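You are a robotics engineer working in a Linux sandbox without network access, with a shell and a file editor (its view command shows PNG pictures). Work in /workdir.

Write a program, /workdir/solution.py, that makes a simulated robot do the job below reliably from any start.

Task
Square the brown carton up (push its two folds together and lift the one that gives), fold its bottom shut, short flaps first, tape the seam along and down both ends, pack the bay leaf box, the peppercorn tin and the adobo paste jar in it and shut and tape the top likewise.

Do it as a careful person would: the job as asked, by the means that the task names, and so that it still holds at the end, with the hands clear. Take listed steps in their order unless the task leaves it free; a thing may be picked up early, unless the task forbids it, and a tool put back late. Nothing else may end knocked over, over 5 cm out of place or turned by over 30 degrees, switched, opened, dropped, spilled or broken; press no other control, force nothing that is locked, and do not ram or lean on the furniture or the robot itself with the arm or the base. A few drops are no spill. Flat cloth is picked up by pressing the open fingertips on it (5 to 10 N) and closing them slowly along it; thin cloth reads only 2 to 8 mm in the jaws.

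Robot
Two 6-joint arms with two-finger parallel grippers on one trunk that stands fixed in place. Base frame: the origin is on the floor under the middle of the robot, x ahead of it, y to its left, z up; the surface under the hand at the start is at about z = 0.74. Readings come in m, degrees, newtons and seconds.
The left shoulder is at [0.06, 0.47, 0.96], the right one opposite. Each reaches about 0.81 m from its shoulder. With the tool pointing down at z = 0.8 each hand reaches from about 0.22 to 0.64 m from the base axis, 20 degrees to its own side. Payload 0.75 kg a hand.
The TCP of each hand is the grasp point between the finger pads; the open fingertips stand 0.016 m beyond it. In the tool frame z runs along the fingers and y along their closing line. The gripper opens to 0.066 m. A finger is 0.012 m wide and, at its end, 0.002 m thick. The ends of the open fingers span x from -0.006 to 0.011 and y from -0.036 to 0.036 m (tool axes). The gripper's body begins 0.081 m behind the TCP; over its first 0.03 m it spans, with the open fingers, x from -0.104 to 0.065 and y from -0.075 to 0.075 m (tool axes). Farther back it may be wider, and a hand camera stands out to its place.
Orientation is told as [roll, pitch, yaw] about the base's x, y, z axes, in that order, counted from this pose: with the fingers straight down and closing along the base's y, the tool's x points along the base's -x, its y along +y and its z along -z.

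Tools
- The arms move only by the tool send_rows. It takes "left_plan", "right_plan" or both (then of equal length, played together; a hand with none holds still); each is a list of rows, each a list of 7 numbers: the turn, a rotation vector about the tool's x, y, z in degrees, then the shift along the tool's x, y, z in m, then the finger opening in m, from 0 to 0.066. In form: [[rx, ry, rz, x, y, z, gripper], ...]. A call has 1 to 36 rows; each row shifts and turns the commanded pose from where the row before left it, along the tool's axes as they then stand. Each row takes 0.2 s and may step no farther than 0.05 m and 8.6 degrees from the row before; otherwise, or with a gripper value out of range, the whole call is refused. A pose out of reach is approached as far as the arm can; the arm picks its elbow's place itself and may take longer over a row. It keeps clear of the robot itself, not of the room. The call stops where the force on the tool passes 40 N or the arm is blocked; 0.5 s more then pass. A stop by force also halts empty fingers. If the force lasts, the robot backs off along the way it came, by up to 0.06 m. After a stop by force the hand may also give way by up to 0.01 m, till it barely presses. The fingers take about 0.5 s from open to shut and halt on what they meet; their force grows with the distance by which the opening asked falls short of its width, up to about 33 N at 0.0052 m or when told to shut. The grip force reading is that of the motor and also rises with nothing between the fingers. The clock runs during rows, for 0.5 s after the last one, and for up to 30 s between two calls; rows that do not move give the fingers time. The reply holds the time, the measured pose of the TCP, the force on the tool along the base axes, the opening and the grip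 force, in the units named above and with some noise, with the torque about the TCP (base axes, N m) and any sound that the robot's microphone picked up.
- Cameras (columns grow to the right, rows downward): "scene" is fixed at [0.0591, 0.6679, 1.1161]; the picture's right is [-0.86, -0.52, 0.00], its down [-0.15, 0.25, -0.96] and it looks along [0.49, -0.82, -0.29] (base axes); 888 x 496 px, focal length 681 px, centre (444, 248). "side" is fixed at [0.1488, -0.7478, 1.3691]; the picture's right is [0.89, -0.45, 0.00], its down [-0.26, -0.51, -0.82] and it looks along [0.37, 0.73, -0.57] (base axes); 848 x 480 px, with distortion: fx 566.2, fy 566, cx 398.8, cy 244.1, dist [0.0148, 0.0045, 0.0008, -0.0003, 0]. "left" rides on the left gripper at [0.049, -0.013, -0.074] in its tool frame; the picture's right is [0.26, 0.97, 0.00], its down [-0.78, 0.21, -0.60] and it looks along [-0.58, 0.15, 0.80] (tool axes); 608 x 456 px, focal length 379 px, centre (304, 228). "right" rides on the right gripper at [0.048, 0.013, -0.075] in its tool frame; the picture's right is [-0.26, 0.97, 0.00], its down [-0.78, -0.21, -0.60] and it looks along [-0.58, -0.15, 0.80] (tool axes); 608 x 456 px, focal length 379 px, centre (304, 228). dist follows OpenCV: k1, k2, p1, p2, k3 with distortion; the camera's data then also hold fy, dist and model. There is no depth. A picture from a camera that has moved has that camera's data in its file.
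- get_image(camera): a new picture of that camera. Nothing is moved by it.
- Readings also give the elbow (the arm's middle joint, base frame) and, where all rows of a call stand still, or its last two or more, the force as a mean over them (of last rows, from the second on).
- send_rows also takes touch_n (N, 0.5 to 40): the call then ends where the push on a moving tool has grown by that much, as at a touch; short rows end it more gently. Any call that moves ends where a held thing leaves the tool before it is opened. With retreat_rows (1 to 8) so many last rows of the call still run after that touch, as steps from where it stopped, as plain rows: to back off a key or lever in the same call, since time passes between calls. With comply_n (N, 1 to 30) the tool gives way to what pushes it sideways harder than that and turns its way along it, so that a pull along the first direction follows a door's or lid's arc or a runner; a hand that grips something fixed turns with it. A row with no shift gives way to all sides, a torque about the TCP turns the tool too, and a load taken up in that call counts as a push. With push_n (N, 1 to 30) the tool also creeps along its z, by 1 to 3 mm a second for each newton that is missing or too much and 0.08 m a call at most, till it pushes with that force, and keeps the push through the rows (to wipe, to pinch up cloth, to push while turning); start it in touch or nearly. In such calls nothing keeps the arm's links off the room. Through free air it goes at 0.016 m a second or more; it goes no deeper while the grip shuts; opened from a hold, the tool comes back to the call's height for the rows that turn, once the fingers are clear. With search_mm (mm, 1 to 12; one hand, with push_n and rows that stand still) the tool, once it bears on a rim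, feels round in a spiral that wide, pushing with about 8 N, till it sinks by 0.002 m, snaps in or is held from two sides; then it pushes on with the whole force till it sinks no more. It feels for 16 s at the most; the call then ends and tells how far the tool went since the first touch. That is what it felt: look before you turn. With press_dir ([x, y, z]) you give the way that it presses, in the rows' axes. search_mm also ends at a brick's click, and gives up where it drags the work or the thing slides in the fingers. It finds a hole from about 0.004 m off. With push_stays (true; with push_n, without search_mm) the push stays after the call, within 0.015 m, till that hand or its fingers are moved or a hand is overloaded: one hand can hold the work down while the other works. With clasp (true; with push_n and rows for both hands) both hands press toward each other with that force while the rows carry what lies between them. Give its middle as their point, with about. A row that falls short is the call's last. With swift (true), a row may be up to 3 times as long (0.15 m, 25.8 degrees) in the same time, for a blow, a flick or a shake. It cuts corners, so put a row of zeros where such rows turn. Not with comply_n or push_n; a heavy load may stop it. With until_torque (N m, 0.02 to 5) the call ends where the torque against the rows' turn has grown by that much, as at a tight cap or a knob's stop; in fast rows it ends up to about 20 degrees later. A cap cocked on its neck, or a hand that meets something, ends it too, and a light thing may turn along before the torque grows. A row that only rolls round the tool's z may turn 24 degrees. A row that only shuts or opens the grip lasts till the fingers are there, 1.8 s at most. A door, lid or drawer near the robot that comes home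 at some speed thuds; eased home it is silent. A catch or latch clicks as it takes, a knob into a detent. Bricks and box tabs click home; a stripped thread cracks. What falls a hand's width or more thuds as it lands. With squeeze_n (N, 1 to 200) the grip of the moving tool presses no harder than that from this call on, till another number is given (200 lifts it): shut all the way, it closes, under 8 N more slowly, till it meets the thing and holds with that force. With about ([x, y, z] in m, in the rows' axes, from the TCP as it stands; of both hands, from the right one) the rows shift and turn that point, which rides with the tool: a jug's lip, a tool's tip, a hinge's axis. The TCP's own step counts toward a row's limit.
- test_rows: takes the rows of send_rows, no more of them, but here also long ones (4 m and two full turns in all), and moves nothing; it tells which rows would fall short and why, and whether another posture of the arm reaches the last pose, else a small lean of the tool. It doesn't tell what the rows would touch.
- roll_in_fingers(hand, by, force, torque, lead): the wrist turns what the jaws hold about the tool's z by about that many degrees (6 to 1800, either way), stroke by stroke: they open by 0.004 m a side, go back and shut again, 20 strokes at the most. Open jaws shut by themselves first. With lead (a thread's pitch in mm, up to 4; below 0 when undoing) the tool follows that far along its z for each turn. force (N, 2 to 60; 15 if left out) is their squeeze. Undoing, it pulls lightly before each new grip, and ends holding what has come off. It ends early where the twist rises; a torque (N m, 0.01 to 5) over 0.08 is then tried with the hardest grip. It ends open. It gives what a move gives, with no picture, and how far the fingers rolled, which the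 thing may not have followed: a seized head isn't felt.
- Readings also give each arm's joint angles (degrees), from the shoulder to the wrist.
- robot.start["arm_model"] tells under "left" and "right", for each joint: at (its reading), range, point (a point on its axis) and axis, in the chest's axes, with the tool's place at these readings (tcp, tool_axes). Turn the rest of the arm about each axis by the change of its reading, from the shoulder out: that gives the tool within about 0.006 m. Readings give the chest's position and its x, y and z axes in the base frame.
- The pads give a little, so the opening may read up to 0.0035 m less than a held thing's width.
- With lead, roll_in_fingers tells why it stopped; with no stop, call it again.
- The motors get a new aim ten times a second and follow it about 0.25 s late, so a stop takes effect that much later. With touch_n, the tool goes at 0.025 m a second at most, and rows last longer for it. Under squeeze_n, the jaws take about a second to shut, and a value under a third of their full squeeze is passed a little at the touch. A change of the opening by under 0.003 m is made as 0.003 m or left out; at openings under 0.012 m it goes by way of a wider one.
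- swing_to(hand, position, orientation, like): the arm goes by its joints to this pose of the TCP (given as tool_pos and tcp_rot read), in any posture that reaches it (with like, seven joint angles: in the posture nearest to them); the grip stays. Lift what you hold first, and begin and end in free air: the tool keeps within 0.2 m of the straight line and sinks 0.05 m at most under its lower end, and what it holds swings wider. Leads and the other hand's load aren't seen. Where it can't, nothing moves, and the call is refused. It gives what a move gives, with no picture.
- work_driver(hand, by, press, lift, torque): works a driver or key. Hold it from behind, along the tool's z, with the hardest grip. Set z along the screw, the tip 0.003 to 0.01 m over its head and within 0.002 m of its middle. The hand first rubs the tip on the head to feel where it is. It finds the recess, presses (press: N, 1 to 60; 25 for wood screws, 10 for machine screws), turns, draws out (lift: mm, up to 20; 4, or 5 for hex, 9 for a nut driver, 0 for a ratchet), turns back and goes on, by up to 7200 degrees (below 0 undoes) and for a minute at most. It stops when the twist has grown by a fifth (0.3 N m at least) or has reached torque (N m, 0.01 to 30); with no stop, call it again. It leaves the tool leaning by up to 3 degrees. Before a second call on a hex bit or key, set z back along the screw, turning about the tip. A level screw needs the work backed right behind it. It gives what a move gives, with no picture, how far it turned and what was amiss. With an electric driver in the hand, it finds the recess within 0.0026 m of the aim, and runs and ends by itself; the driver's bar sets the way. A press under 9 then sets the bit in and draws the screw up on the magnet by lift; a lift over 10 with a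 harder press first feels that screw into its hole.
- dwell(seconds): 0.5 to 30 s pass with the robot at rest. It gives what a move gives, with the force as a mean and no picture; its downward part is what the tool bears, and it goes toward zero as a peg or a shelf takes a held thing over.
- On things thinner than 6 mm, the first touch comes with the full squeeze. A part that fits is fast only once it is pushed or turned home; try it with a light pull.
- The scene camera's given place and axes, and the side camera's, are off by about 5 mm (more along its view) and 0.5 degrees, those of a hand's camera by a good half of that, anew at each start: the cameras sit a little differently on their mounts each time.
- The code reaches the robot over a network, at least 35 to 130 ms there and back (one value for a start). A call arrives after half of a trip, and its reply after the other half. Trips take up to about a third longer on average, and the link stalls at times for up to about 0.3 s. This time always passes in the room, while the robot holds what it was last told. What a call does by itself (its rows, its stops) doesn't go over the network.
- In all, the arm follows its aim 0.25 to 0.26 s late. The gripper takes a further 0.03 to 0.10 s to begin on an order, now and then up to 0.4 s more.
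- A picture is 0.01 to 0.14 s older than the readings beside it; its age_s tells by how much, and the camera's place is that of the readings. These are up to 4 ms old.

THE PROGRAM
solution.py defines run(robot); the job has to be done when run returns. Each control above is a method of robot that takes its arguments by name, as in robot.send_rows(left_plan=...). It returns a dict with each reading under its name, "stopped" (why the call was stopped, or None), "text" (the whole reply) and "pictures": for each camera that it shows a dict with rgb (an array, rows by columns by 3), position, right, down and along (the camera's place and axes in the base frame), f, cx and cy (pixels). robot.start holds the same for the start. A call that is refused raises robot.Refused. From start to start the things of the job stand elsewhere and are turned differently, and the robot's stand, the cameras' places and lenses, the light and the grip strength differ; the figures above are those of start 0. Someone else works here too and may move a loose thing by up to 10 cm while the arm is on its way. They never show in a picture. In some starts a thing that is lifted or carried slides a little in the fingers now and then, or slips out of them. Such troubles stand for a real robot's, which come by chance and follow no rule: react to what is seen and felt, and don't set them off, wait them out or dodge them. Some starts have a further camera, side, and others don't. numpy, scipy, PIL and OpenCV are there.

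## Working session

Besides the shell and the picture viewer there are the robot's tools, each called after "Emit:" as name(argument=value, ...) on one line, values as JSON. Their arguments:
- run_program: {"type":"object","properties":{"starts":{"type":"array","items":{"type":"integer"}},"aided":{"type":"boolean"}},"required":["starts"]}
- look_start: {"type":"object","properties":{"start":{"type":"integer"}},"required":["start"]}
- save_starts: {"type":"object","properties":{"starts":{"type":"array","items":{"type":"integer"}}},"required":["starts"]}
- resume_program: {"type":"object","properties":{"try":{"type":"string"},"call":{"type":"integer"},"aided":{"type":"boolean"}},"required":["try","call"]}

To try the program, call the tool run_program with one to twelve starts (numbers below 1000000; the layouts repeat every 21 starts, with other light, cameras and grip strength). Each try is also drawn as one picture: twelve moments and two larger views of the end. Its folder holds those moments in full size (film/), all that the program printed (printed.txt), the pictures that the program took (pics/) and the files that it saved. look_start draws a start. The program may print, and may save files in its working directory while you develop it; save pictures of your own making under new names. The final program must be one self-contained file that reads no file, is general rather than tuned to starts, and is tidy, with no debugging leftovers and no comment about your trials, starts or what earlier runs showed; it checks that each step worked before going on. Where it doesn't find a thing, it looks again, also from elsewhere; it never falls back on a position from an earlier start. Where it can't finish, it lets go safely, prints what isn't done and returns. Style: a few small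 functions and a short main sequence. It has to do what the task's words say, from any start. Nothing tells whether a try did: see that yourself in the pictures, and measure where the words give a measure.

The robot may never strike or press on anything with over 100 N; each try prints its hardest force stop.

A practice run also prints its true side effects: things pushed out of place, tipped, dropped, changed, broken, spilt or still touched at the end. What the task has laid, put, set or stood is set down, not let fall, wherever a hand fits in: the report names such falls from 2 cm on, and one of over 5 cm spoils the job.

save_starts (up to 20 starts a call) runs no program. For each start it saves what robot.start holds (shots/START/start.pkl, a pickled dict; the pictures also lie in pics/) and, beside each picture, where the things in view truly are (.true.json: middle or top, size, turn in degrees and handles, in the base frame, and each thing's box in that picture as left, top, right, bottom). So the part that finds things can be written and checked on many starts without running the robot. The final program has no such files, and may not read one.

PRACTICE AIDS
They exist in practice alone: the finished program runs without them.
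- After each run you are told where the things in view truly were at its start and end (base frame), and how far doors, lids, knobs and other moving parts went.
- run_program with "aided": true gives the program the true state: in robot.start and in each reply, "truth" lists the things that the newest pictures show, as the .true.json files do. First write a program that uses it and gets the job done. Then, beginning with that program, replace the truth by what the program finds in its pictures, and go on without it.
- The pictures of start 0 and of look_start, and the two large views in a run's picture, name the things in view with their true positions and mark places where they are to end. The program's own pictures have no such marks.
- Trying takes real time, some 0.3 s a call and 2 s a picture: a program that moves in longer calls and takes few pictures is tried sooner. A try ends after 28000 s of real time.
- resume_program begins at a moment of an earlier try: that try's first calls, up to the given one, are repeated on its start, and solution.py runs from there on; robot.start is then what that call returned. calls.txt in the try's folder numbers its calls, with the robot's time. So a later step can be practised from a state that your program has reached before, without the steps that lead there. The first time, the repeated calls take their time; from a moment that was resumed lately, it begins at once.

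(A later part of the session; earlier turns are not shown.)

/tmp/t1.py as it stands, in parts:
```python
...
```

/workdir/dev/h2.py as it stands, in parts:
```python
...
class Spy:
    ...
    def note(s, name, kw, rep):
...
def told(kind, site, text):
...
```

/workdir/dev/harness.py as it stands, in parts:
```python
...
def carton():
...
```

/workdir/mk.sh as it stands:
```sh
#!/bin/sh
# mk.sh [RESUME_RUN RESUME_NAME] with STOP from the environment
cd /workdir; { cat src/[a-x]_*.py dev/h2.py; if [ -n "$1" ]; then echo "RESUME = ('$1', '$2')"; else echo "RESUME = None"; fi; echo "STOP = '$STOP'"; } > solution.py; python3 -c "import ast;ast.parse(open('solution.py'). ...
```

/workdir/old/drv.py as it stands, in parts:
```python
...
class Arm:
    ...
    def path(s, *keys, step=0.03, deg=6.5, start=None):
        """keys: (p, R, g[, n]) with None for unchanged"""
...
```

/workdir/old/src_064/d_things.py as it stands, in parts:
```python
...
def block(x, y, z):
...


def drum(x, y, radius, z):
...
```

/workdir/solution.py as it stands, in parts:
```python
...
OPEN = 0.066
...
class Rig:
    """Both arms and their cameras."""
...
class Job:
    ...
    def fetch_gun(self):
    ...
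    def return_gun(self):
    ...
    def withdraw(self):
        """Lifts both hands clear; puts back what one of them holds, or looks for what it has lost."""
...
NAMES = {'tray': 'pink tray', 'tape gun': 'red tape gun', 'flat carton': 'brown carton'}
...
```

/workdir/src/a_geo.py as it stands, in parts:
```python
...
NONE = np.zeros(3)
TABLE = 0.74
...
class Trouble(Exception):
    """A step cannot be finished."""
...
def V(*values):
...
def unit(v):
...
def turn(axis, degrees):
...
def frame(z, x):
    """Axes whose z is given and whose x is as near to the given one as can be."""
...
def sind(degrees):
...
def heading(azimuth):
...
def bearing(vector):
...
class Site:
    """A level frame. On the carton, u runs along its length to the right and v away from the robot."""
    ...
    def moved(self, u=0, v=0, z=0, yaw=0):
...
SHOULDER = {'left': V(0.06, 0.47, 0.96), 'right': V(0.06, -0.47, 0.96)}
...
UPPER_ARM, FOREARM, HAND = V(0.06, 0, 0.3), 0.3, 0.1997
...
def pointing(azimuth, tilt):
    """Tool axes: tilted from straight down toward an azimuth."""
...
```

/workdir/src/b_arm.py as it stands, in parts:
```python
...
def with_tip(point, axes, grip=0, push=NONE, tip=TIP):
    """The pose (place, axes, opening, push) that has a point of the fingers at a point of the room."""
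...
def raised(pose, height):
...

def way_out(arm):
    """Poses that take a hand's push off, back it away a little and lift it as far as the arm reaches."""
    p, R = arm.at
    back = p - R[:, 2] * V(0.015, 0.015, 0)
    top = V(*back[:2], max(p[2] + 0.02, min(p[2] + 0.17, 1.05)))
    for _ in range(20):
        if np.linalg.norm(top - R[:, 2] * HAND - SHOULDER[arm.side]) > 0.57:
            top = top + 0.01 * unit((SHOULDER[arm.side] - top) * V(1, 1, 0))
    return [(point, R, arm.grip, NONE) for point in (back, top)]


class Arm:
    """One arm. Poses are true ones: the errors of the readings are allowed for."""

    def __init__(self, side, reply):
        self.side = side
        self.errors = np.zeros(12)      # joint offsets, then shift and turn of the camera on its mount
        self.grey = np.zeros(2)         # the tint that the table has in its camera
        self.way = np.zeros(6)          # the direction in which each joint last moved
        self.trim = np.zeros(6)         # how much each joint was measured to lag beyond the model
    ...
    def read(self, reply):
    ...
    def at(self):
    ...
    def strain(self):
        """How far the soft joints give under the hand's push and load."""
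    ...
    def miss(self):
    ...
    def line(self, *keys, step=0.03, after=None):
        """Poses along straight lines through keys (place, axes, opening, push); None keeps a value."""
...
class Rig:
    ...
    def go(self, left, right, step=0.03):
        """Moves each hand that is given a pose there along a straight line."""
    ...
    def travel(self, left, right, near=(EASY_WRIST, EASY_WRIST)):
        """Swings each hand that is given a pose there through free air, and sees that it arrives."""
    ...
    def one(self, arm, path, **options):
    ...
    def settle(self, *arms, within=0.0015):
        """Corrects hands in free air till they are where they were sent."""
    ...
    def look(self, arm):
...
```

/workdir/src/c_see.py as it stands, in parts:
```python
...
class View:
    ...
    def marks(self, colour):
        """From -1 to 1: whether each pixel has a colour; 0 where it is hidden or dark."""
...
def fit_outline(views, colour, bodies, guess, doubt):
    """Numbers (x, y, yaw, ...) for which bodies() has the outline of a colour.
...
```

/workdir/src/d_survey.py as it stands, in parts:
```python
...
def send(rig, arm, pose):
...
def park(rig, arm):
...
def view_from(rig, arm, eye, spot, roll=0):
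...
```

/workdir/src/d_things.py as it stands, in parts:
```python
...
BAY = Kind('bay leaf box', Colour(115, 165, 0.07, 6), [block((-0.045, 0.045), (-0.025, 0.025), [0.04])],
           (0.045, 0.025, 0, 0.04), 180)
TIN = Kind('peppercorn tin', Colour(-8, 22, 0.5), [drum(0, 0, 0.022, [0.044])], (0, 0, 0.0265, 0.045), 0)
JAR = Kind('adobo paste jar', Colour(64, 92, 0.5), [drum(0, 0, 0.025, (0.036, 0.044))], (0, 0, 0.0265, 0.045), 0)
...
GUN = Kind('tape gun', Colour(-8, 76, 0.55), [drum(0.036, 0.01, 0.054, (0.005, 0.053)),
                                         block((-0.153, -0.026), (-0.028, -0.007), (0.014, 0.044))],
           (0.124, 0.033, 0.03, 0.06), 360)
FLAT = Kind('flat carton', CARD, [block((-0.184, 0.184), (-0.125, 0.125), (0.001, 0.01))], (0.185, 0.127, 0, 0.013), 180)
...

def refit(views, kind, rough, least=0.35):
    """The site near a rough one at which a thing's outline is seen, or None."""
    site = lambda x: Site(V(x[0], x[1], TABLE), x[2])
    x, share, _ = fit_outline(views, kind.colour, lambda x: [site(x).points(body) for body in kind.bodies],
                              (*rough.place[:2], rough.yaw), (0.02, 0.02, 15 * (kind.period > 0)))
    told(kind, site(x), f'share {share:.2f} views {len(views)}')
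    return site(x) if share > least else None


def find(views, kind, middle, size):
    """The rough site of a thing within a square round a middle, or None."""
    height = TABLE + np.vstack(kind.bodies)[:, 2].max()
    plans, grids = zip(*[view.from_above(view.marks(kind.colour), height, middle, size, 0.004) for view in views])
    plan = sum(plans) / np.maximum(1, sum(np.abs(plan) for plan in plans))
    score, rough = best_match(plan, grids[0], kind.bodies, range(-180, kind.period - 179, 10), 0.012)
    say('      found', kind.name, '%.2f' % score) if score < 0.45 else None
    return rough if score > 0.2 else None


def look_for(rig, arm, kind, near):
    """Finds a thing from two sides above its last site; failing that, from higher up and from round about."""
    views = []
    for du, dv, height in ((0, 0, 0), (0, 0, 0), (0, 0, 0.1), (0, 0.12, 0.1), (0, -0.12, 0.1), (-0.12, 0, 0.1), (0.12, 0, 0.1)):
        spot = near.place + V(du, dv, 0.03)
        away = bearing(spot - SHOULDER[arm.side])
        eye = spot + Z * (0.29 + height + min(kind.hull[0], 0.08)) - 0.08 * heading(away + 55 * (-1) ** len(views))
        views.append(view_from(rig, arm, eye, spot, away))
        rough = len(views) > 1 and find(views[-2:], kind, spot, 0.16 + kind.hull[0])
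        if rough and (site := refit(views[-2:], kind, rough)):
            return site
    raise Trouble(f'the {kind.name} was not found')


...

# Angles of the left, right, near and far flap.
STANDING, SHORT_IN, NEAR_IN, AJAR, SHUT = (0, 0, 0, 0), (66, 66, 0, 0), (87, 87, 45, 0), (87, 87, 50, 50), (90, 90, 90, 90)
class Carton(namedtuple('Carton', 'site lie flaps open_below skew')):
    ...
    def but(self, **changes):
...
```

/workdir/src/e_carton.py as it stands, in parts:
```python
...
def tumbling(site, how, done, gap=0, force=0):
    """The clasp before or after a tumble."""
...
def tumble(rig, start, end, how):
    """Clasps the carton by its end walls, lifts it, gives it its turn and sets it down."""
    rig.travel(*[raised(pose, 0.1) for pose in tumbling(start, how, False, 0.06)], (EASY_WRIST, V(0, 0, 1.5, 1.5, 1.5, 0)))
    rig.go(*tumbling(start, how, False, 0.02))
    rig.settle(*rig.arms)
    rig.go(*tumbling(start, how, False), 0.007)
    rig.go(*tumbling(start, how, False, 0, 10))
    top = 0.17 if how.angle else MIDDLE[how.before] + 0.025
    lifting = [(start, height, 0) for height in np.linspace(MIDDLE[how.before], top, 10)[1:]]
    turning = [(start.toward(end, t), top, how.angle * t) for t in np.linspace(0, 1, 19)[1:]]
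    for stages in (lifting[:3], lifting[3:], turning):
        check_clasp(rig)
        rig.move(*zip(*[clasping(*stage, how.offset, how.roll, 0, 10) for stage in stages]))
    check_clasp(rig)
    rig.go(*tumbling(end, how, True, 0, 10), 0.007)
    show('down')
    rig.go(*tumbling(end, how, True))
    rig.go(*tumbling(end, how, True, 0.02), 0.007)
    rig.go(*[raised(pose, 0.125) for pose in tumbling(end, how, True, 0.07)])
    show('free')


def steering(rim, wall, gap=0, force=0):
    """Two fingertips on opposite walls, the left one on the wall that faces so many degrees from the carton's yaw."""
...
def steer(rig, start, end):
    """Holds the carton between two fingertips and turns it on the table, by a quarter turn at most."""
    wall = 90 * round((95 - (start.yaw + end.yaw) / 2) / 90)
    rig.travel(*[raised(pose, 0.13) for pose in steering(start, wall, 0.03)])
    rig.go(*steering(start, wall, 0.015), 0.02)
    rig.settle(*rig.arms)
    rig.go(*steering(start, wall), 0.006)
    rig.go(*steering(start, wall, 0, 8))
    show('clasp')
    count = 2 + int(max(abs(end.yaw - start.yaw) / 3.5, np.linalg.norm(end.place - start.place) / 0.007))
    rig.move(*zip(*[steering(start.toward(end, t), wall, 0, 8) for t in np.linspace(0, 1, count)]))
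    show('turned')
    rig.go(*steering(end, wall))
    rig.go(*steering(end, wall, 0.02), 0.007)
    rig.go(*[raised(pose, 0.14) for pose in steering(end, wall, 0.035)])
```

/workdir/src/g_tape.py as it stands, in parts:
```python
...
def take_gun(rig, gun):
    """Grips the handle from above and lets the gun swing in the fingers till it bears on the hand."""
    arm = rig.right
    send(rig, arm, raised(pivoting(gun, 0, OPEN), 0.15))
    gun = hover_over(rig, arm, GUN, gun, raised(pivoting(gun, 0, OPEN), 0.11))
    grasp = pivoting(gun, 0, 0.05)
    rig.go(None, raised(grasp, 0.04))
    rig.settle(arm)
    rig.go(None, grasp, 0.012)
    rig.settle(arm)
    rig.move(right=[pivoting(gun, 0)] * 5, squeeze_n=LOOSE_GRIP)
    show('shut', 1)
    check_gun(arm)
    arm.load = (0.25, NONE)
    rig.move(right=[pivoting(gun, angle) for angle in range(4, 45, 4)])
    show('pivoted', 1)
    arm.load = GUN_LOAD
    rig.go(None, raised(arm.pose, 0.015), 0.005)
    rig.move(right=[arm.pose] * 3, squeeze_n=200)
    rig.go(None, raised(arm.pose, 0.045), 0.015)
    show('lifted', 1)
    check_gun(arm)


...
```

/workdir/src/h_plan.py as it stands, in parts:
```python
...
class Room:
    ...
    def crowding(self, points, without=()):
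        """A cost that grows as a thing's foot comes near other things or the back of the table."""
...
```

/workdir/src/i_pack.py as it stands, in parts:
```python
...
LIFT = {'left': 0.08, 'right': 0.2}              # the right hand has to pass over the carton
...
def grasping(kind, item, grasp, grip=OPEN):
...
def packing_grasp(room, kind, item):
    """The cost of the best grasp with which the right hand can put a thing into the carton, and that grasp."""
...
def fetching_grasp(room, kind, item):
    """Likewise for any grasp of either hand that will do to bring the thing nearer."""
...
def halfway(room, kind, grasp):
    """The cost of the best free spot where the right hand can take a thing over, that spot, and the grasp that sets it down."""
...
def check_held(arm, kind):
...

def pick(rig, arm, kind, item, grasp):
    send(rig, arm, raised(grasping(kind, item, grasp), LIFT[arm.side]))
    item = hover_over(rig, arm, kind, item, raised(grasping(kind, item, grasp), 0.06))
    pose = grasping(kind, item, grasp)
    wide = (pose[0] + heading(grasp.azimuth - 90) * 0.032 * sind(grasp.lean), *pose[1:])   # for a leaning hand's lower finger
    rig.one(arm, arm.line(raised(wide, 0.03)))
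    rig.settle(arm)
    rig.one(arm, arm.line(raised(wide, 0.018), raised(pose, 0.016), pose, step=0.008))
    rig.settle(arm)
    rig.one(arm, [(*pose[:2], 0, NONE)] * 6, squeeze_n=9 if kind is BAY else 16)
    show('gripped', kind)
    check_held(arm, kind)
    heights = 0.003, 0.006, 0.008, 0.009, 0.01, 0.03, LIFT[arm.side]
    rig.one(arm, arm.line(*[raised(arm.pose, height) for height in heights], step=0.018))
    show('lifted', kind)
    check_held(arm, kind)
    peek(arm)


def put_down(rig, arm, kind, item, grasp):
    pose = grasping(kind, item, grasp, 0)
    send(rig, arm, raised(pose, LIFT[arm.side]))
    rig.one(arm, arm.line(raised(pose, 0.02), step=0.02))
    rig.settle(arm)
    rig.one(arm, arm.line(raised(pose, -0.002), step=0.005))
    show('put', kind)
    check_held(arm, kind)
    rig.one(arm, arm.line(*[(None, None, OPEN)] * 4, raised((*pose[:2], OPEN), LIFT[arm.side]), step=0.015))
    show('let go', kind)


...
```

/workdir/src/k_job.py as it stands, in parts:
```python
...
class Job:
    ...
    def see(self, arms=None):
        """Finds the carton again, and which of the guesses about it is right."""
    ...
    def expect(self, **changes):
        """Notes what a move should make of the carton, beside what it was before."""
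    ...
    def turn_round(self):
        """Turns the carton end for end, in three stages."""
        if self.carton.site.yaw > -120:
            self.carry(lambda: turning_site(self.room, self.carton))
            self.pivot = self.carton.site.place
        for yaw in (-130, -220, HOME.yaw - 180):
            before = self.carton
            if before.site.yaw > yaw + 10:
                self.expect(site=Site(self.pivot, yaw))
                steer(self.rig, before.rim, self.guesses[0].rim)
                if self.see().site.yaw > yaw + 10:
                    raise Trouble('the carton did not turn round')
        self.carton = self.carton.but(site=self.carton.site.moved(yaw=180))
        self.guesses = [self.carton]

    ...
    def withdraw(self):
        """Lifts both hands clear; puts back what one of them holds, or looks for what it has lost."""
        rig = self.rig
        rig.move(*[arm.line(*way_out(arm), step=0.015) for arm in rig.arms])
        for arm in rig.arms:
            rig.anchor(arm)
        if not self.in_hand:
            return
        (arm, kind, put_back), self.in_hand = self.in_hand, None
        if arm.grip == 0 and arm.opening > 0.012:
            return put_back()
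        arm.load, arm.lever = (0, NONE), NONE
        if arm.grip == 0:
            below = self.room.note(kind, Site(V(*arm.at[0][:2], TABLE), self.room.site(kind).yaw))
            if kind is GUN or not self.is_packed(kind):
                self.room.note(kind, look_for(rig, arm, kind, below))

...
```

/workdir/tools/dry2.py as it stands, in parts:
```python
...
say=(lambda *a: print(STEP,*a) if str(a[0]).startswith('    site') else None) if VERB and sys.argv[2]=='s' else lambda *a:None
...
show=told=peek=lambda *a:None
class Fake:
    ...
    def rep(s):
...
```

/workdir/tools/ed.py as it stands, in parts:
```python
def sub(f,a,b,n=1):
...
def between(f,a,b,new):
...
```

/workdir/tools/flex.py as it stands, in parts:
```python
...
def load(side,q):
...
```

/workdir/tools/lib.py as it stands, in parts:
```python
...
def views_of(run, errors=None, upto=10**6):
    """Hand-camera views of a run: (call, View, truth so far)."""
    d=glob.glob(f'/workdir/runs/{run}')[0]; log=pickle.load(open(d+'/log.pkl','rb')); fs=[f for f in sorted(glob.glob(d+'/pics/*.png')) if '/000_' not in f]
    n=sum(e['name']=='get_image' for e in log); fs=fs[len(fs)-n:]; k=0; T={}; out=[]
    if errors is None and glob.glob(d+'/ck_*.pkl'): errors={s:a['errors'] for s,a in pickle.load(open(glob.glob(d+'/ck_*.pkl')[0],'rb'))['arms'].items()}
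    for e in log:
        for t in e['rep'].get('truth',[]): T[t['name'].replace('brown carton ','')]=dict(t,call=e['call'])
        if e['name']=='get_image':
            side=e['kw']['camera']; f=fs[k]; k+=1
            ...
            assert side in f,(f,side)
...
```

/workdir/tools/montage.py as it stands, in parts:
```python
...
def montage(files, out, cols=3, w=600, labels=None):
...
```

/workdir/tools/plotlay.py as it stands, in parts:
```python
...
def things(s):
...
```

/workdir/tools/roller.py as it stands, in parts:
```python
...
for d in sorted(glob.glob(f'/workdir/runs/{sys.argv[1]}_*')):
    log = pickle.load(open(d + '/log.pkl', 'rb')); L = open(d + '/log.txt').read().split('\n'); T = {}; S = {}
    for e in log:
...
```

```bash
cd /workdir; python3 - <<'E'
import pickle,glob,os,re
out=[]
for s,calls in ((390,(554,578,610,633)),(378,(656,708,754)),(387,(549,))):
    d=f'runs/072_start{s}'
    L=pickle.load(open(d+'/log.pkl','rb'))
    gi=[e['call'] for e in L if e['name']=='get_image']
    fs=sorted(glob.glob(d+'/pics/*.png'),key=lambda f:int(os.path.basename(f).split('_')[0]))
    fs=[f for f in fs if not os.path.basename(f).startswith('000')]
    print(s,len(gi),len(fs))
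    for c in calls:
        if c in gi: out.append(fs[gi.index(c)])
print(out)
os.system('python3 tools/montage.py /tmp/m.png 4 400 '+' '.join(out))
E
cat tools/lib.py
```

```text
390 153 153
378 208 208
387 194 194
['runs/072_start390/pics/608_left.png', 'runs/072_start390/pics/633_right.png', 'runs/072_start390/pics/666_left.png', 'runs/072_start390/pics/690_right.png', 'runs/072_start378/pics/712_right.png', 'runs/072_start378/pics/765_right.png', 'runs/072_start378/pics/813_right.png', 'runs/072_start387/pics/602_right.png']
import sys, pickle, json, glob, time
sys.path.insert(0,'/workdir/tools')
for _f in sorted(glob.glob('/workdir/src/[a-x]_*.py')): exec(compile(open(_f).read(),_f,'exec'))
np.set_printoptions(precision=4, suppress=True, linewidth=170)
from montage import montage
def layout(s):
    T={}
    for f in glob.glob(f'/workdir/shots/{s}/pics/*.true.json'):
        for t in json.load(open(f))['things']: T[t['name'].replace('brown carton ','')]=t
    i=T['inside']; B=turn(Z,i['yaw']); c=V(*i['top'][:2],TABLE)+B@V(0,0.0447,0)
    return T,c,i['yaw']
def rectify(view,o,ea,eb,ra,rb,res,grid=0.01,gamma=0.7):
    a=np.arange(ra[0],ra[1],res); b=np.arange(rb[1],rb[0],-res); A,B=np.meshgrid(a,b)
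    u=view.pixels(o+A[...,None]*ea+B[...,None]*eb).astype(np.float32)
    im=cv2.remap(view.rgb,u[...,0],u[...,1],cv2.INTER_CUBIC); im=(255*(np.clip(im,0,255)/255.)**gamma).astype(np.uint8)
    if grid:
        ov=im.copy()
        for k in range(int(np.ceil(ra[0]/grid)),int(ra[1]/grid)+1):
            x=int(round((k*grid-ra[0])/res)); cv2.line(ov,(x,0),(x,len(b)),(0,255,255) if k%5==0 else (0,90,255),1)
        for k in range(int(np.ceil(rb[0]/grid)),int(rb[1]/grid)+1):
            y=int(round((rb[1]-k*grid)/res)); cv2.line(ov,(0,y),(len(a),y),(0,255,255) if k%5==0 else (0,90,255),1)
        im=cv2.addWeighted(im,0.7,ov,0.3,0)
        for k in range(int(np.ceil(ra[0]/grid/5)),int(ra[1]/grid/5)+1): cv2.putText(im,str(int(round(k*5000*grid))),(int((k*5*grid-ra[0])/res),12),0,0.45,(255,255,0))
        for k in range(int(np.ceil(rb[0]/grid/5)),int(rb[1]/grid/5)+1): cv2.putText(im,str(int(round(k*5000*grid))),(0,int((rb[1]-k*5*grid)/res)),0,0.45,(255,255,0))
    return im
def loadpic(f):
    p=json.load(open(f.replace('.png','.json'))); p={k:np.array(v) if isinstance(v,list) else v for k,v in p.items()}; p['rgb']=cv2.imread(f)[...,::-1].copy(); return p
class FakeArm:
    def __init__(s,side,pic,errors,opening=OPEN,near=None):
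        s.side=side; s.errors=errors; s.opening=opening; place,axes=mount(side)
        R=np.column_stack([pic['right'],pic['down'],pic['along']])@axes.T; U,_,W=np.linalg.svd(R); R=U@W
        s.reading=near if near is not None else inverse(side,pic['position']-R@place,R)
def views_of(run, errors=None, upto=10**6):
    """Hand-camera views of a run: (call, View, truth so far)."""
    d=glob.glob(f'/workdir/runs/{run}')[0]; log=pickle.load(open(d+'/log.pkl','rb')); fs=[f for f in sorted(glob.glob(d+'/pics/*.png')) if '/000_' not in f]
    n=sum(e['name']=='get_image' for e in log); fs=fs[len(fs)-n:]; k=0; T={}; out=[]
    if errors is None and glob.glob(d+'/ck_*.pkl'): errors={s:a['errors'] for s,a in pickle.load(open(glob.glob(d+'/ck_*.pkl')[0],'rb'))['arms'].items()}
    for e in log:
        for t in e['rep'].get('truth',[]): T[t['name'].replace('brown carton ','')]=dict(t,call=e['call'])
        if e['name']=='get_image':
            side=e['kw']['camera']; f=fs[k]; k+=1
            if side not in('left','right') or e['call']>upto: continue
            assert side in f,(f,side)
            A=Arm.__new__(Arm); A.__dict__.update(e['arms'][side]); A.errors=errors[side] if errors else A.errors
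            v=View(A,loadpic(f)); v.file=f; out.append((e['call'],v,dict(T)))
    return out
```

View /tmp/m.png

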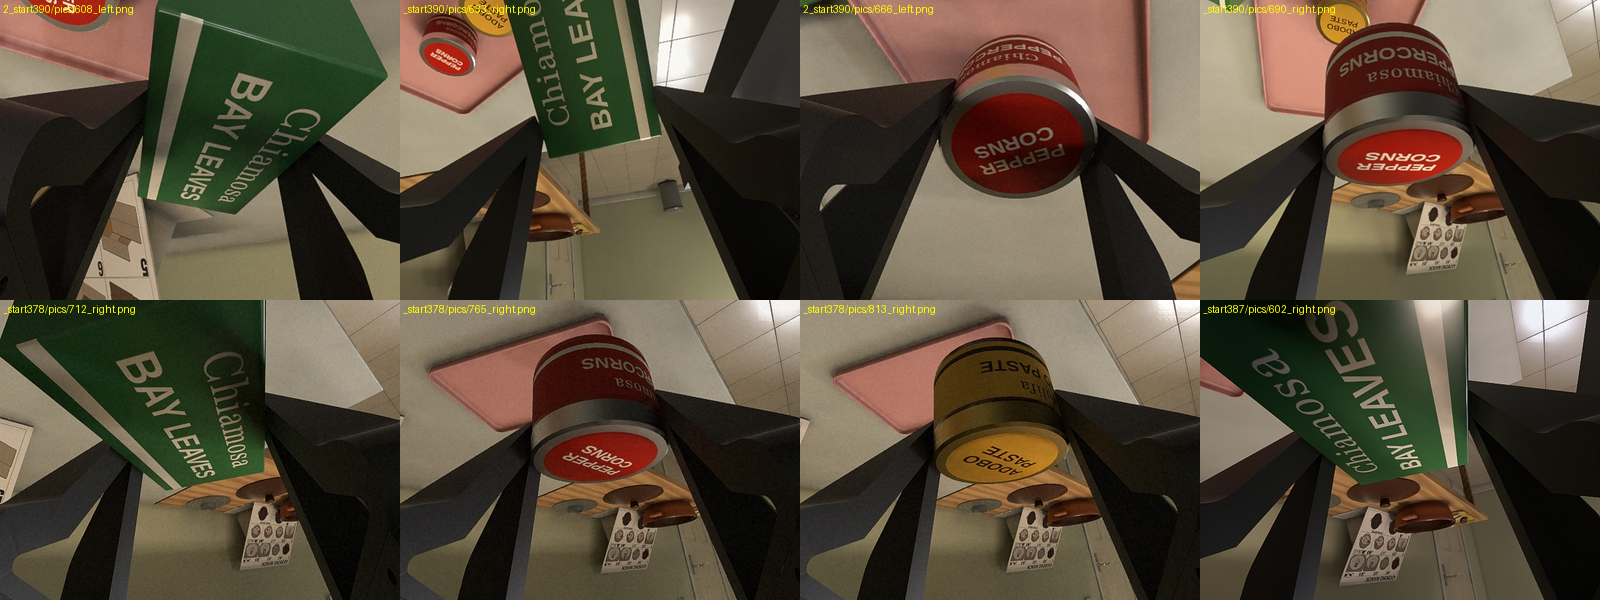

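```bash
cd /workdir; for f in runs/06[6-9]*/log.txt runs/07*/log.txt; do awk -v f=$f '/CHECKPOINT/{c=$2} /shut t=/{g++} /gripped t=/{p++} /held thing left/&&/TROUBLE/{n=split($0,a,"@"); print f, "after", c, "gun#" g, "pick#" p, substr(a[2],1,90)}' $f; done | sed -e 's/runs\///; s/\/log.txt//'; for r in 069 070 072; do echo $r $(cat runs/${r}_*/log.txt | grep -c "shut t=") $(cat runs/${r}_*/log.txt | grep -c "gripped t="); done
```

```text
069_start332 after survey gun#1 pick#  ['make_room', 'lay_gun', 'lay_gun_down', 'go', 'move']
070_start360 after pack2 gun#2 pick#5  ['<lambda>', 'pack', 'pack_one', 'pick', 'one', 'move']
072_start381 after pack2 gun#5 pick#6  ['<lambda>', 'pack', 'pack_one', 'put_down', 'one', 'move']
072_start385 after stand gun#6 pick#2  ['<lambda>', 'pack', 'pack_one', 'pick', 'one', 'move']
072_start386 after survey gun#1 pick#  ['make_room', 'fetch_gun', 'take_gun', 'move']
072_start390 after b_spin gun#5 pick#  ['<lambda>', 'tape_end', 'fetch_gun', 'take_gun', 'move']
072_start390 after stand gun#6 pick#2  ['<lambda>', 'pack', 'pack_one', 'put_in', 'travel', 'move']
072_start397 after pack3 gun#8 pick#8  ['tape_end', 'fetch_gun', 'take_gun', 'go', 'move']
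069 20 0
070 31 48
072 92 66
```

```bash
cd /workdir; python3 - <<'E'
import pickle,glob,re,numpy as np
for s in (386,390):
    L=open(f'runs/072_start{s}/log.txt').read()
    for m in re.finditer(r'call (\d+) stopped[^\n]*held thing',L): print(s,m.group(1))
E
cat runs/072_start390/printed.txt | tail; ls runs/072_start390/../ | tail -3; ls last* 
```

```text
386 57
390 443
390 579
072_start394
072_start395
072_start397
last
```

```bash
cd /workdir; cat tools/ed.py; cat dry; cat tools/dry2.py; grep -h -B1 REPOSTURE runs/072*/log.txt | cut -c1-260 | head -24
```

```text
def sub(f,a,b,n=1):
    f='/workdir/'+f; s=open(f).read(); assert a in s,(f,a); open(f,'w').write(s.replace(a,b) if n==0 else s.replace(a,b,n))
def between(f,a,b,new):
    f='/workdir/'+f; s=open(f).read(); i=s.index(a); j=s.index(b,i) if b else len(s); open(f,'w').write(s[:i]+new+s[j:])
#!/bin/sh
cd /workdir; python3 tools/dry2.py "range(0,21,2)" $1 > /tmp/d0.txt 2>&1 & python3 tools/dry2.py "range(1,21,2)" $1 > /tmp/d1.txt 2>&1; wait; cat /tmp/d0.txt /tmp/d1.txt | cut -c1-600
# kinematic dry run of the whole job with vision stubbed: unreachable poses, tight spans, near misses of swings
import sys,os,pickle,types,traceback
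exec(open('/workdir/tools/plans.py').read().split("if __name__=='__main__':\n  for")[0])
os.makedirs('/tmp/dry',exist_ok=True); os.chdir('/tmp/dry')
VERB=len(sys.argv)>2; NOTES=[]
say=(lambda *a: print(STEP,*a) if str(a[0]).startswith('    site') else None) if VERB and sys.argv[2]=='s' else lambda *a:None
_ntp=Job.next_to_pack
def ntp(s):
    kind,g,relay=_ntp(s); c=route(s.room,kind)[0]; f=lambda g:'%s az%.0f t%d a%.0f l%d v%d'%(g[0][0],g[1],g[2],g[3]*1000,g[4],g[5])
    if VERB and (relay or c>2): NOTES.append('\n     %s %.1f %s %s'%(kind.name[:3],c,f(g),relay and (str(relay[0].place[:2].round(2))+f(relay[1])) or ''))
    return kind,g,relay
Job.next_to_pack=ntp
show=told=peek=lambda *a:None
class Fake:
    Refused=Exception
    def __init__(s): s.start=pickle.load(open('/workdir/shots/0/start.pkl','rb')); s.t=0; s.n=0
    def rep(s):
        r=dict(s.start,stopped=None,text='',t=s.t,pictures={},heard='rip'); s.n+=1
        for a in rig.arms:
            p,R=forward(a.side,a.target); h=a.side
            r[h+'_tool_pos']=p; r[h+'_tcp_rot']=Rotation.from_matrix(R@DOWN).as_euler('xyz',degrees=True); r[h+'_joint angles']=np.insert(np.degrees(a.target*JOINT_SIGNS[h]),2,0); r[h+'_opening']=a.grip or (0.05 if STEP.startswith('pack') else 0.022)
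        return r
    def send_rows(s,**kw): s.t+=0.5+0.2*len(kw.get('left_plan') or kw['right_plan']); return s.rep()
    def dwell(s,seconds): return s.rep()
Rig.look=lambda s,a: types.SimpleNamespace(arm=a)
def calibrate(rig):
    park(rig, rig.left); view_from(rig, rig.right, (0.3, -.24, 1.17), V(.42,-.24,TABLE), 90)
    for arm in (rig.right, rig.left):
        for eye, roll in CALIBRATION_VIEWS[arm.side]: view_from(rig, arm, eye, FLAT0.at(.07,0), roll)
        park(rig, arm)
    return FLAT0,[]
def find(views,kind,middle,size):
    if kind is FLAT: return job.carton.site.moved(u=.075)
    return job.room.site(kind) if kind.name in job.room.things else ROOM.site(kind)
refit=lambda views,kind,rough,least=0: rough
bare_depth=lambda v,m: ROOM.back
fit_carton=lambda views,g:(1 if g is job.guesses[0] else 0,1,g)
bare_length=slot_width=lambda *a:0
def _ip(s,kind):
    view_from(s.rig, s.rig.right, s.carton.site.at(0, 0, 0.38), s.carton.site.place, 40); return False
Job.is_packed=_ip
_so=spring_open
def spring_open(rig,flat):
    rig.go(None, at_right_fold(flat, 0, -4 * Z, gap=0.023, lift=-0.009), 0.004); rig.go(None, at_right_fold(flat,0)); rig.go(*squeezing(flat,0)); rig.go(*squeezing(flat,16)); return 0,24
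oldmove=Rig.move
def move(rig,left=None,right=None,shortfall=0,**o):
    fr=sys._getframe(1); travel=fr.f_code.co_name=='travel'
    while fr.f_code.co_name in('travel','go','one','send','view_from','park','follow','settle','hover_over'): fr=fr.f_back
    where=f'{STEP}:{fr.f_code.co_name}:{fr.f_lineno}'; clouds=[]
    for a,path in ((rig.left,left),(rig.right,right)):
        if not path: clouds.append([a.goal[0]+np.vstack([HAND_POINTS,*finger_points(a.grip)])@a.goal[1].T]); continue
        q=a.target; Q=[q]; W=[]; C=[]
        for k in path:
            q1=inverse(a.side,k[0],k[1],q)
            if q1 is None: print('   unreachable',where,a.side,k[0],'span',np.linalg.norm(k[0]-k[1][:,2]*HAND-SHOULDER[a.side]).round(3),'q',np.degrees(q).round()); break
            q=q1; Q.append(q); W.append(k[0]-k[1][:,2]*HAND); C.append(k[0]+np.vstack([HAND_POINTS,*finger_points(k[2])])@k[1].T)
        clouds.append(C)
        if not W: continue
        Q=np.degrees(Q); W=np.array(W); span=np.linalg.norm(W-SHOULDER[a.side],axis=1); n=[]
        if span.max()>.583: n.append('span %.3f'%span.max())
        if span.min()<.19: n.append('span %.3f'%span.min())
        g=distance_beyond(*(np.vstack(C)[:, ::2] - PLATFORM).T).min()
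        if g<0.012: n.append('platform %.0f'%(g*1000))
        if np.abs(np.diff(Q,axis=0)).max()>15: n.append('jump %.0f'%np.abs(np.diff(Q,axis=0)).max())
        if not travel and np.abs(Q[:,4]).min()<12: n.append('j5 %.0f'%np.abs(Q[:,4]).min())
        if hasattr(job,'carton'):
            r=Room(0,0); r.things={k:v for k,v in job.room.things.items() if k!='carton' and not (k=='tape gun' and 'gun' in fr.f_code.co_name) and not(STEP.startswith('pack') and fr.f_code.co_name in('pick','put_down','put_in') and k in('tray',fr.f_locals['kind'].name))}
            if travel and job.carton.skew<45:
                top={'lying':.157,'inverted':.177,'upright':.105}[job.carton.lie]+(0 if job.carton.lie=='lying' or job.carton.flaps==SHUT else .076)
                r.note(BOX._replace(hull=(END,.127 if job.carton.lie=='lying' else SIDE_WALL,0,top)),job.carton.site)
            for k,v in r.things.items():
                one=Room(0,0); one.things={k:v}; g=one.gap(np.vstack(C))
                if g<(.015 if travel else .006): n.append('%s %.0f'%(k,g*1000))
        if n: NOTES.append(f'{where} {a.side[0]} '+' '.join(n))
    if all(clouds):
        g=min(np.linalg.norm(clouds[0][min(i,len(clouds[0])-1)][::3,None]-clouds[1][min(i,len(clouds[1])-1)][::3],axis=2).min() for i in range(0,max(map(len,clouds)),2))
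        if g<(.012 if 'near_flap' in where else .03): NOTES.append(f'{where} hands %.0f'%(g*1000))
    return oldmove(rig,left,right,**o)
Rig.move=move
seen=set(); H=open('/workdir/dev/h2.py').read(); exec(H[H.index('def steps_of'):H.index('def run(robot)')])
for s in eval(sys.argv[1]):
    ROOM,FLAT0=true_room(s); robot=Fake(); rig=Rig(robot); job=Job(rig); NOTES.clear()
    todo=steps_of(job)
    try:
        for STEP,f in todo: f()
    except Exception as e: print('FAILED',STEP,[l.strip()[-45:] for l in traceback.format_exc().split('\n') if 'File' in l][-3:],e)
    new=[n for n in dict.fromkeys(NOTES) if n not in seen]; seen|=set(new)
    print('#',s,'t %.0f calls %d'%(robot.t,robot.n),'; '.join(new))
    call 368 left hand out of reach, approached as far as the arm can: row 14 (row 14: the arm can't take that pose from this posture; short by 0.017 m and 5.0 degrees)
    REPOSTURE left [  20.   20.   -7.   65.  -82. -130.]
--
    call 292 left hand out of reach, approached as far as the arm can: row 19 (row 19: the arm can't take that pose from this posture; short by 0.014 m and 4.0 degrees)
    REPOSTURE left [-1. -0. -6. 19. 16. -2.]
--
    call 365 left hand out of reach, approached as far as the arm can: row 10 (row 10: the arm can't take that pose from this posture; short by 0.015 m and 4.0 degrees)
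    REPOSTURE left [  22.    6.   21.   43.  -81. -115.]
--
    site [ 0.41 -0.18] -98 cost 0.0 {} present 0.1
    REPOSTURE right [ 1.  3.  6.  1. -3. -0.]
--
    call 988 left hand out of reach, approached as far as the arm can: row 15 (row 15: the arm can't take that pose from this posture; short by 0.008 m and 3.0 degrees)
    REPOSTURE left [ -0.  -0. -13. -45.  36.  18.]
```

```bash
cd /workdir; cp -r src old/src_072b; cat > /tmp/e1.py <<'E'
exec(open('/workdir/tools/ed.py').read())
between('src/b_arm.py','def way_out(arm):','class Arm:','''def in_reach(side, pose):
    """A pose, drawn toward the shoulder as far as the arm needs."""
    p, R = pose[:2]
    for _ in range(40):
        if np.linalg.norm(p - R[:, 2] * HAND - SHOULDER[side]) > 0.57:
            p = p + 0.005 * unit((SHOULDER[side] - p) * V(1, 1, 0))
    return (p, *pose[1:])


def above(poses, height):
    """The poses of both hands, raised and within reach."""
    return [in_reach(side, raised(pose, height)) for side, pose in zip(SHOULDER, poses)]


def way_out(arm):
    """Poses that take a hand's push off, back it away a little and lift it."""
    p, R = arm.at
    back = (p - R[:, 2] * V(0.015, 0.015, 0), R, arm.grip, NONE)
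    return back, in_reach(arm.side, raised(back, np.clip(1.05 - p[2], 0.02, 0.17)))


''')
sub('src/e_carton.py','rig.travel(*[raised(pose, 0.13) for pose in steering(start, wall, 0.03)])','rig.travel(*above(steering(start, wall, 0.03), 0.13))')
sub('src/e_carton.py','rig.go(*[raised(pose, 0.14) for pose in steering(end, wall, 0.035)])','rig.go(*above(steering(end, wall, 0.035), 0.14))')
sub('src/e_carton.py','rig.travel(*[raised(pose, 0.1) for pose in tumbling(start, how, False, 0.06)], (','rig.travel(*above(tumbling(start, how, False, 0.06), 0.1), (')
sub('src/e_carton.py','rig.go(*[raised(pose, 0.125) for pose in tumbling(end, how, True, 0.07)])','rig.go(*above(tumbling(end, how, True, 0.07), 0.125))')
sub('src/k_job.py','''            if before.site.yaw > yaw + 10:
                self.expect(site=Site(self.pivot, yaw))
                steer(self.rig, before.rim, self.guesses[0].rim)
                if self.see().site.yaw > yaw + 10:
''','''            if before.site.yaw > yaw + 12:
                self.expect(site=Site(self.pivot, yaw))
                lead = V(-0.01, 0.004, -5) * (before.lie == 'upright')      # when full, it trails the fingers
                steer(self.rig, before.rim, before.but(site=Site(self.pivot + lead * V(1, 1, 0), yaw + lead[2])).rim)
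                if self.see().site.yaw > yaw + 12:
''')

# ---- finding things, also fallen ones
between('src/d_things.py','def refit(views','def find(views','''def tipped(kind, bodies, up, forward, size):
    """A thing that stands on edge, its underside to its right; size is its half length, half width and height."""
    bodies = [body @ frame(up, forward) for body in bodies]
    points = np.vstack(bodies)
    foot = V(0, (points[:, 1].min() + points[:, 1].max()) / 2, points[:, 2].min())
    return kind._replace(bodies=[body - foot for body in bodies], hull=(*size[:2], 0, size[2]))


BAY_BLOCK = block((-0.045, 0.045), (-0.025, 0.025), (0, 0.036))
GUN_PARTS = [*GUN.bodies, drum(0.141, -0.05, 0.013, (0.005, 0.053))]
# How a thing may lie after a fall; the first is as it should.
LIES = {BAY.name: [BAY._replace(bodies=[BAY_BLOCK]), tipped(BAY, [BAY_BLOCK], -Y, X, (0.045, 0.018, 0.05)),
                   tipped(BAY, [BAY_BLOCK], X, Y, (0.025, 0.018, 0.09))],
        GUN.name: [GUN._replace(bodies=GUN_PARTS), tipped(GUN, GUN_PARTS, heading(-65), X, (0.15, 0.025, 0.1)),
                   tipped(GUN, GUN_PARTS, heading(83), -X, (0.15, 0.025, 0.1))]}


def fit_thing(views, kind, rough):
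    """How well the pictures bear a thing out (pixels, and share of the outline), and its site near a rough one."""
    site = lambda x: Site(V(x[0], x[1], TABLE), x[2])
    x, share, pixels = fit_outline(views, kind.colour, lambda x: [site(x).points(body) for body in kind.bodies],
                                   (*rough.place[:2], rough.yaw), (0.02, 0.02, 15 * (kind.period > 0)))
    told(kind, site(x), f'share {share:.2f} views {len(views)} h {kind.hull[3]} px {pixels:.0f}')
    return pixels, share, site(x)


''')
sub('src/d_things.py','height = TABLE + np.vstack(kind.bodies)[:, 2].max()','height = TABLE + min(0.07, kind.bodies[0][:, 2].max())')
between('src/d_things.py','def look_for(','# Angles of the left','''def search(rig, arm, lies, near):
    """How a thing lies, and its site: seen from two sides above its last site, or else from higher up and round about."""
    views, length = [], lies[0].hull[0]
    for du, dv, height in ((0, 0, 0), (0, 0, 0), (0, 0, 0.1), (0, 0.12, 0.1), (0, -0.12, 0.1), (-0.12, 0, 0.1), (0.12, 0, 0.1)):
        spot = near.place + V(du, dv, 0.03)
        away = bearing(spot - SHOULDER[arm.side])
        eye = spot + Z * (0.29 + height + min(length, 0.08)) - 0.08 * heading(away + 55 * (-1) ** len(views))
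        views = [*views[-1:], view_from(rig, arm, eye, spot, away)]
        fits = [(*fit_thing(views, lie, rough), lie) for lie in lies
                if len(views) > 1 and (rough := find(views, lie, spot, 0.16 + length))]
        _, share, site, lie = max(fits, key=lambda fit: fit[0], default=(0, 0, None, None))
        if share > 0.35:
            return lie, site
    raise Trouble(f'the {lies[0].name} was not found')


def look_for(rig, arm, kind, near):
    return search(rig, arm, [kind], near)[1]


def hover_over(rig, arm, kind, site, pose):
    """Brings the hand to a pose over a thing, and sees from there that the thing is still where it was."""
    rig.one(arm, arm.line(pose))
    _, share, seen = fit_thing([rig.look(arm)], kind, site)
    if share < 0.15 or not seen.near(site, 0.015, 10):
        raise Trouble(f'the {kind.name} has moved')
    return seen


def lower_round(rig, arm, *poses):
    """Lowers the open fingers round a thing; they must not land on anything."""
    rig.one(arm, arm.line(*poses, step=0.008))
    say('      miss', (arm.miss() * 1000).round())
    if arm.miss()[2] < -0.009:
        raise Trouble('a finger has landed on something')
    rig.settle(arm)


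''')
sub('src/g_tape.py','''    rig.go(None, grasp, 0.012)
    rig.settle(arm)
''','''    lower_round(rig, arm, grasp)
''')
between('src/i_pack.py','def pick(rig','def put_down(','''def pick(rig, arm, kind, item, grasp):
    """Grips a thing and lifts it; the hand's camera tells whether it has stayed as it was in the fingers."""
    send(rig, arm, raised(grasping(kind, item, grasp), LIFT[arm.side]))
    item = hover_over(rig, arm, kind, item, raised(grasping(kind, item, grasp), 0.06))
    pose = grasping(kind, item, grasp)
    wide = (pose[0] + heading(grasp.azimuth - 90) * 0.032 * sind(grasp.lean), *pose[1:])   # for a leaning hand's lower finger
    hover_over(rig, arm, kind, item, raised(wide, 0.03))
    rig.settle(arm)
    lower_round(rig, arm, raised(wide, 0.018), raised(pose, 0.016), pose)
    rig.one(arm, [(*pose[:2], 0, NONE)] * 6, squeeze_n=9 if kind is BAY else 16)
    show('gripped', kind)
    check_held(arm, kind)
    before = rig.look(arm).marks(kind.colour)
    heights = 0.003, 0.006, 0.008, 0.009, 0.01, 0.03, LIFT[arm.side]
    rig.one(arm, arm.line(*[raised(arm.pose, height) for height in heights], step=0.018))
    show('lifted', kind)
    check_held(arm, kind)
    after = rig.look(arm).marks(kind.colour)
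    say('      kept', kind.name, (before > 0.5).sum(), '%.2f' % np.mean(after[before > 0.5] < -0.5))
    if ((before > 0.5) & (after < -0.5)).sum() > 0.3 * (before > 0.5).sum():
        raise Trouble(f'the {kind.name} has slid in the fingers')


''')
s=open('/workdir/src/i_pack.py').read().rstrip('\n')+'''


def toppling(side, lie, site, angle, gap=0):
    """The shut fingertips on the left face of a thing on edge, when it has tipped by an angle to its right."""
    _, half, _, height = lie.hull
    point = site.at(0, -half) + site.axes @ turn(X, angle) @ V(0, 2 * half + 0.003 + gap, height - 0.012)
    return with_tip(point, pointing(bearing(site.place - SHOULDER[side]), 15), 0)


def topple(rig, room, lie, site):
    """Pushes a thing that stands on edge over onto its underside."""
    def cost(choice):
        arm, site = choice
        alone = [kind for kind, _ in room.things.values() if kind.name == lie.name]
        poses = [toppling(arm.side, lie, site, *stage) for stage in ((0, 0.02), (50, 0))]
        landing = site.points(block((-lie.hull[0], lie.hull[0]), (-lie.hull[1] - lie.hull[3], 0), [0.02]))
        return sum(room.strain(arm.side, pose, alone) for pose in poses) + room.crowding(landing, alone)
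    arm, site = min(itertools.product(rig.arms, [site, site.moved(yaw=180)][:360 // lie.period]), key=cost)
    start = toppling(arm.side, lie, site, 0, 0.02)
    park(rig, rig.left if arm is rig.right else rig.right)
    send(rig, arm, in_reach(arm.side, raised(start, 0.12)))
    rig.one(arm, arm.line(raised(start, 0.025)))
    rig.settle(arm)
    lower_round(rig, arm, start)
    rig.one(arm, arm.line(*[toppling(arm.side, lie, site, angle) for angle in range(0, 51, 5)], step=0.005))
    rig.one(arm, arm.line(in_reach(arm.side, raised(arm.pose, 0.12))))


def find_fallen(rig, room, arm, kind, near):
    """Finds a thing that has fallen, and lays it flat if it has landed on edge."""
    lies = LIES.get(kind.name, [kind])
    for _ in range(3):
        lie, near = search(rig, arm, lies, near)
        room.note(kind, near)
        if lie is lies[0]:
            return
        topple(rig, room, lie, near)
    raise Trouble(f'the {kind.name} could not be laid flat')
'''
open('/workdir/src/i_pack.py','w').write(s)
sub('src/k_job.py','''                self.room.note(kind, look_for(rig, arm, kind, below))''','''                find_fallen(rig, self.room, arm, kind, below)''')
sub('tools/dry2.py','refit=lambda views,kind,rough,least=0: rough','fit_thing=lambda views,kind,rough: (1,1,rough)')
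sub('tools/dry2.py','types.SimpleNamespace(arm=a)','types.SimpleNamespace(arm=a,marks=lambda c:np.ones(3))')
sub('tools/dry2.py',"'settle','hover_over')","'settle','hover_over','lower_round')")
E
python3 /tmp/e1.py; grep -n refit src/*.py dev/h2.py tools/plans.py; python3 - <<'E'
exec(open('/workdir/tools/lib.py').read())
for n,L in LIES.items():
    for l in L: print(n,l.hull,[ (b.min(0).round(3),b.max(0).round(3)) for b in l.bodies])
E
```

```text
bay leaf box (0.045, 0.025, 0, 0.04) [(array([-0.045, -0.025,  0.   ]), array([0.045, 0.025, 0.036]))]
bay leaf box (0.045, 0.018, 0, 0.05) [(array([-0.045, -0.018,  0.   ]), array([0.045, 0.018, 0.05 ]))]
bay leaf box (0.025, 0.018, 0, 0.09) [(array([-0.025, -0.018,  0.   ]), array([0.025, 0.018, 0.09 ]))]
tape gun (0.124, 0.033, 0.03, 0.06) [(array([-0.018, -0.044,  0.005]), array([0.09 , 0.064, 0.053])), (array([-0.153, -0.028,  0.014]), array([-0.026, -0.007,  0.044])), (array([ 0.128, -0.063,  0.005]), array([ 0.154, -0.037,  0.053]))]
tape gun (0.15, 0.025, 0, 0.1) [(array([-0.017, -0.024,  0.011]), array([0.091, 0.024, 0.118])), (array([-0.15 , -0.015,  0.   ]), array([-0.027,  0.015,  0.073])), (array([ 0.094, -0.024,  0.15 ]), array([0.12 , 0.024, 0.176]))]
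tape gun (0.15, 0.025, 0, 0.1) [(array([-0.088, -0.024,  0.007]), array([0.019, 0.024, 0.114])), (array([ 0.022, -0.015,  0.   ]), array([0.151, 0.015, 0.036])), (array([-0.159, -0.024,  0.001]), array([-0.133,  0.024,  0.027]))]
```

```bash
cd /workdir; cat > /tmp/e2.py <<'E'
exec(open('/workdir/tools/ed.py').read())
sub('src/d_things.py','''    points = np.vstack(bodies)
    foot = V(0, (points[:, 1].min() + points[:, 1].max()) / 2, points[:, 2].min())
''','''    foot = V(*bodies[0].mean(0)[:2], np.vstack(bodies)[:, 2].min())
''')
sub('src/d_things.py','heading(-65)','heading(-68)')
sub('src/i_pack.py','((0, 0.02), (50, 0))','((0, 0.025), (50, 0))')
sub('src/i_pack.py','toppling(arm.side, lie, site, 0, 0.02)','toppling(arm.side, lie, site, 0, 0.025)')
E
python3 /tmp/e2.py; cat dev/t1.py; cat > dev/t2.py <<'E'
def state(name):
    t = SPY.truth[NAMES.get(name, name)]; say('   STATE', name, t['centre'], t['yaw'], t['tilt'], 'call', t['call'], SPY.n)
def lose(job, arm, kind):
    rig = job.rig
    rig.one(arm, [(*arm.pose[:2], OPEN, NONE)] * 4); arm.load = (0, NONE); rig.one(arm, [(*arm.pose[:2], 0, NONE)] * 4); state(kind.name)
    try: job.withdraw()
    except Trouble as e: say('TROUBLE', e)
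    state(kind.name)
def goods_test(job, kind, mode):
    rig, room = job.rig, job.room
    cost, grasp = fetching_grasp(room, kind, room.site(kind)); arm = getattr(rig, grasp.side)
    further, spot, way = halfway(room, kind, grasp); say('   TEST', kind.name, mode, grasp, cost, further)
    if spot is None or cost > 100: return
    park(rig, rig.left if arm is rig.right else rig.right)
    item = room.note(kind, look_for(rig, arm, kind, room.site(kind)))
    job.in_hand = arm, kind, lambda: put_down(rig, arm, kind, item, grasp)
    pick(rig, arm, kind, item, grasp)
    pose = grasping(kind, spot, way, 0)
    if mode == 'weak':
        put_down(rig, arm, kind, room.note(kind, spot), way); park(rig, arm); arm = rig.right
        item = room.note(kind, look_for(rig, arm, kind, spot)); grasp = packing_grasp(room, kind, item)[1]
        old = rig.robot.robot.send_rows
        SPY.weak = True
        job.in_hand = arm, kind, lambda: put_down(rig, arm, kind, item, grasp)
        try: pick(rig, arm, kind, item, grasp)
        except Trouble as e: say('TROUBLE', e)
        SPY.weak = False; job.withdraw(); return state(kind.name)
    send(rig, arm, raised(pose, 0.11))
    if mode != 'straight':
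        axis = pose[1][:, 1] if mode == 'end' else heading(way.azimuth)
        for angle in (60, -60, 50, -50):
            R = turn(axis, angle) @ pose[1]; p = pose[0] + Z * 0.08
            if R[2, 2] < -0.3 and room.strain(arm.side, (p, R, 0), (kind,)) < 20: rig.one(arm, arm.line((p, R))); break
    lose(job, arm, kind)
def gun_test(job, mode):
    rig = job.rig; arm = rig.right; park(rig, rig.left); job.fetch_gun(); say('   TEST gun', mode)
    if mode == 0: rig.go(None, raised(arm.pose, -0.04))
    if mode == 2: rig.go(None, (arm.pose[0], turn(job.room.site(GUN).u, 20) @ arm.pose[1]))
    if mode == 3: rig.go(None, (arm.pose[0], turn(job.room.site(GUN).u, -25) @ arm.pose[1]))
    lose(job, arm, GUN); job.return_gun(); state(GUN.name)
def steps_of(job):
    n = int(os.getcwd().split('start')[-1]); job.is_packed = lambda kind: False
    def once(f, *a):
        def g():
            try: f(*a)
            except Trouble as e:
                say('TROUBLE', e, '@', [f.name for f in traceback.extract_tb(e.__traceback__)][1:])
                try: job.withdraw()
                except Trouble as e: say('TROUBLE', e)
        return g
    return [('survey', job.survey), ('note', lambda: job.room.note(FLAT, job.carton.site.moved(u=0.075))),
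            ('gun', once(gun_test, job, n % 4)), ('bay', once(goods_test, job, BAY, ('end', 'side', 'weak')[n % 3])),
            ('round', once(goods_test, job, (TIN, JAR)[n % 2], ('straight', 'straight', 'end')[n % 3]))]
def checkpoint(name, job): say('CHECKPOINT', name, SPY.n, SPY.rep['t'])
_one = Rig.one
def one(rig, arm, path, **o):
    if SPY.__dict__.get('weak') and o.get('squeeze_n'): o['squeeze_n'] = 1
    return _one(rig, arm, path, **o)
Rig.one = one
E
./mk.sh; cat dev/t2.py >> solution.py; python3 -c "import ast;ast.parse(open('solution.py').read())"; timeout 500 python3 tools/dry2.py "[0,5,8]" | cut -c1-700
```

```text
def steps_of(job):
    def guns():
        global LOOSE_GRIP
        for LOOSE_GRIP in (14, 9 if SPY.start['right_tool_pos'][0] * 1e4 % 2 < 1 else 20):
            say('    LOOSE', LOOSE_GRIP)
            job.fetch_gun()
            job.rig.travel(None, rolling(Site(V(0.41, -0.18, 0.93), -98), 0.2, 0.04)); show('nose down', 1); peek(job.rig.right)
            job.lay_gun(job.parking)
        LOOSE_GRIP = 14
    def virtual():
        job.carton = Carton(job.landing['upright'].moved(z=0.005), 'upright', STANDING, False, 0)
        job.guesses = []; Job.see = lambda *a: None
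    return [('survey', job.survey), ('plan', job.make_room), ('guns', guns), ('flat', job.place_flat), ('virtual', virtual), *[(f'pack{i}', lambda i=i: job.pack(i)) for i in (1, 2, 3)]]
# 0 t 1089 calls 507 b_spin:steer:195 l j5 11; pack1:pick:89 l peppercorn tin 6
# 5 t 1140 calls 518 
# 8 t 1077 calls 500 pack1:pick:89 r adobo paste jar -3; pack1:pick:90 r adobo paste jar 3; pack1:pick:95 r adobo paste jar 3; pack2:put_in:130 r span 0.583
```

```bash
cd /workdir; sed -n '89p;90p;95p' src/i_pack.py | cut -c1-140
```

```text
    lower_round(rig, arm, raised(wide, 0.018), raised(pose, 0.016), pose)
    rig.one(arm, [(*pose[:2], 0, NONE)] * 6, squeeze_n=9 if kind is BAY else 16)
    rig.one(arm, arm.line(*[raised(arm.pose, height) for height in heights], step=0.018))
```

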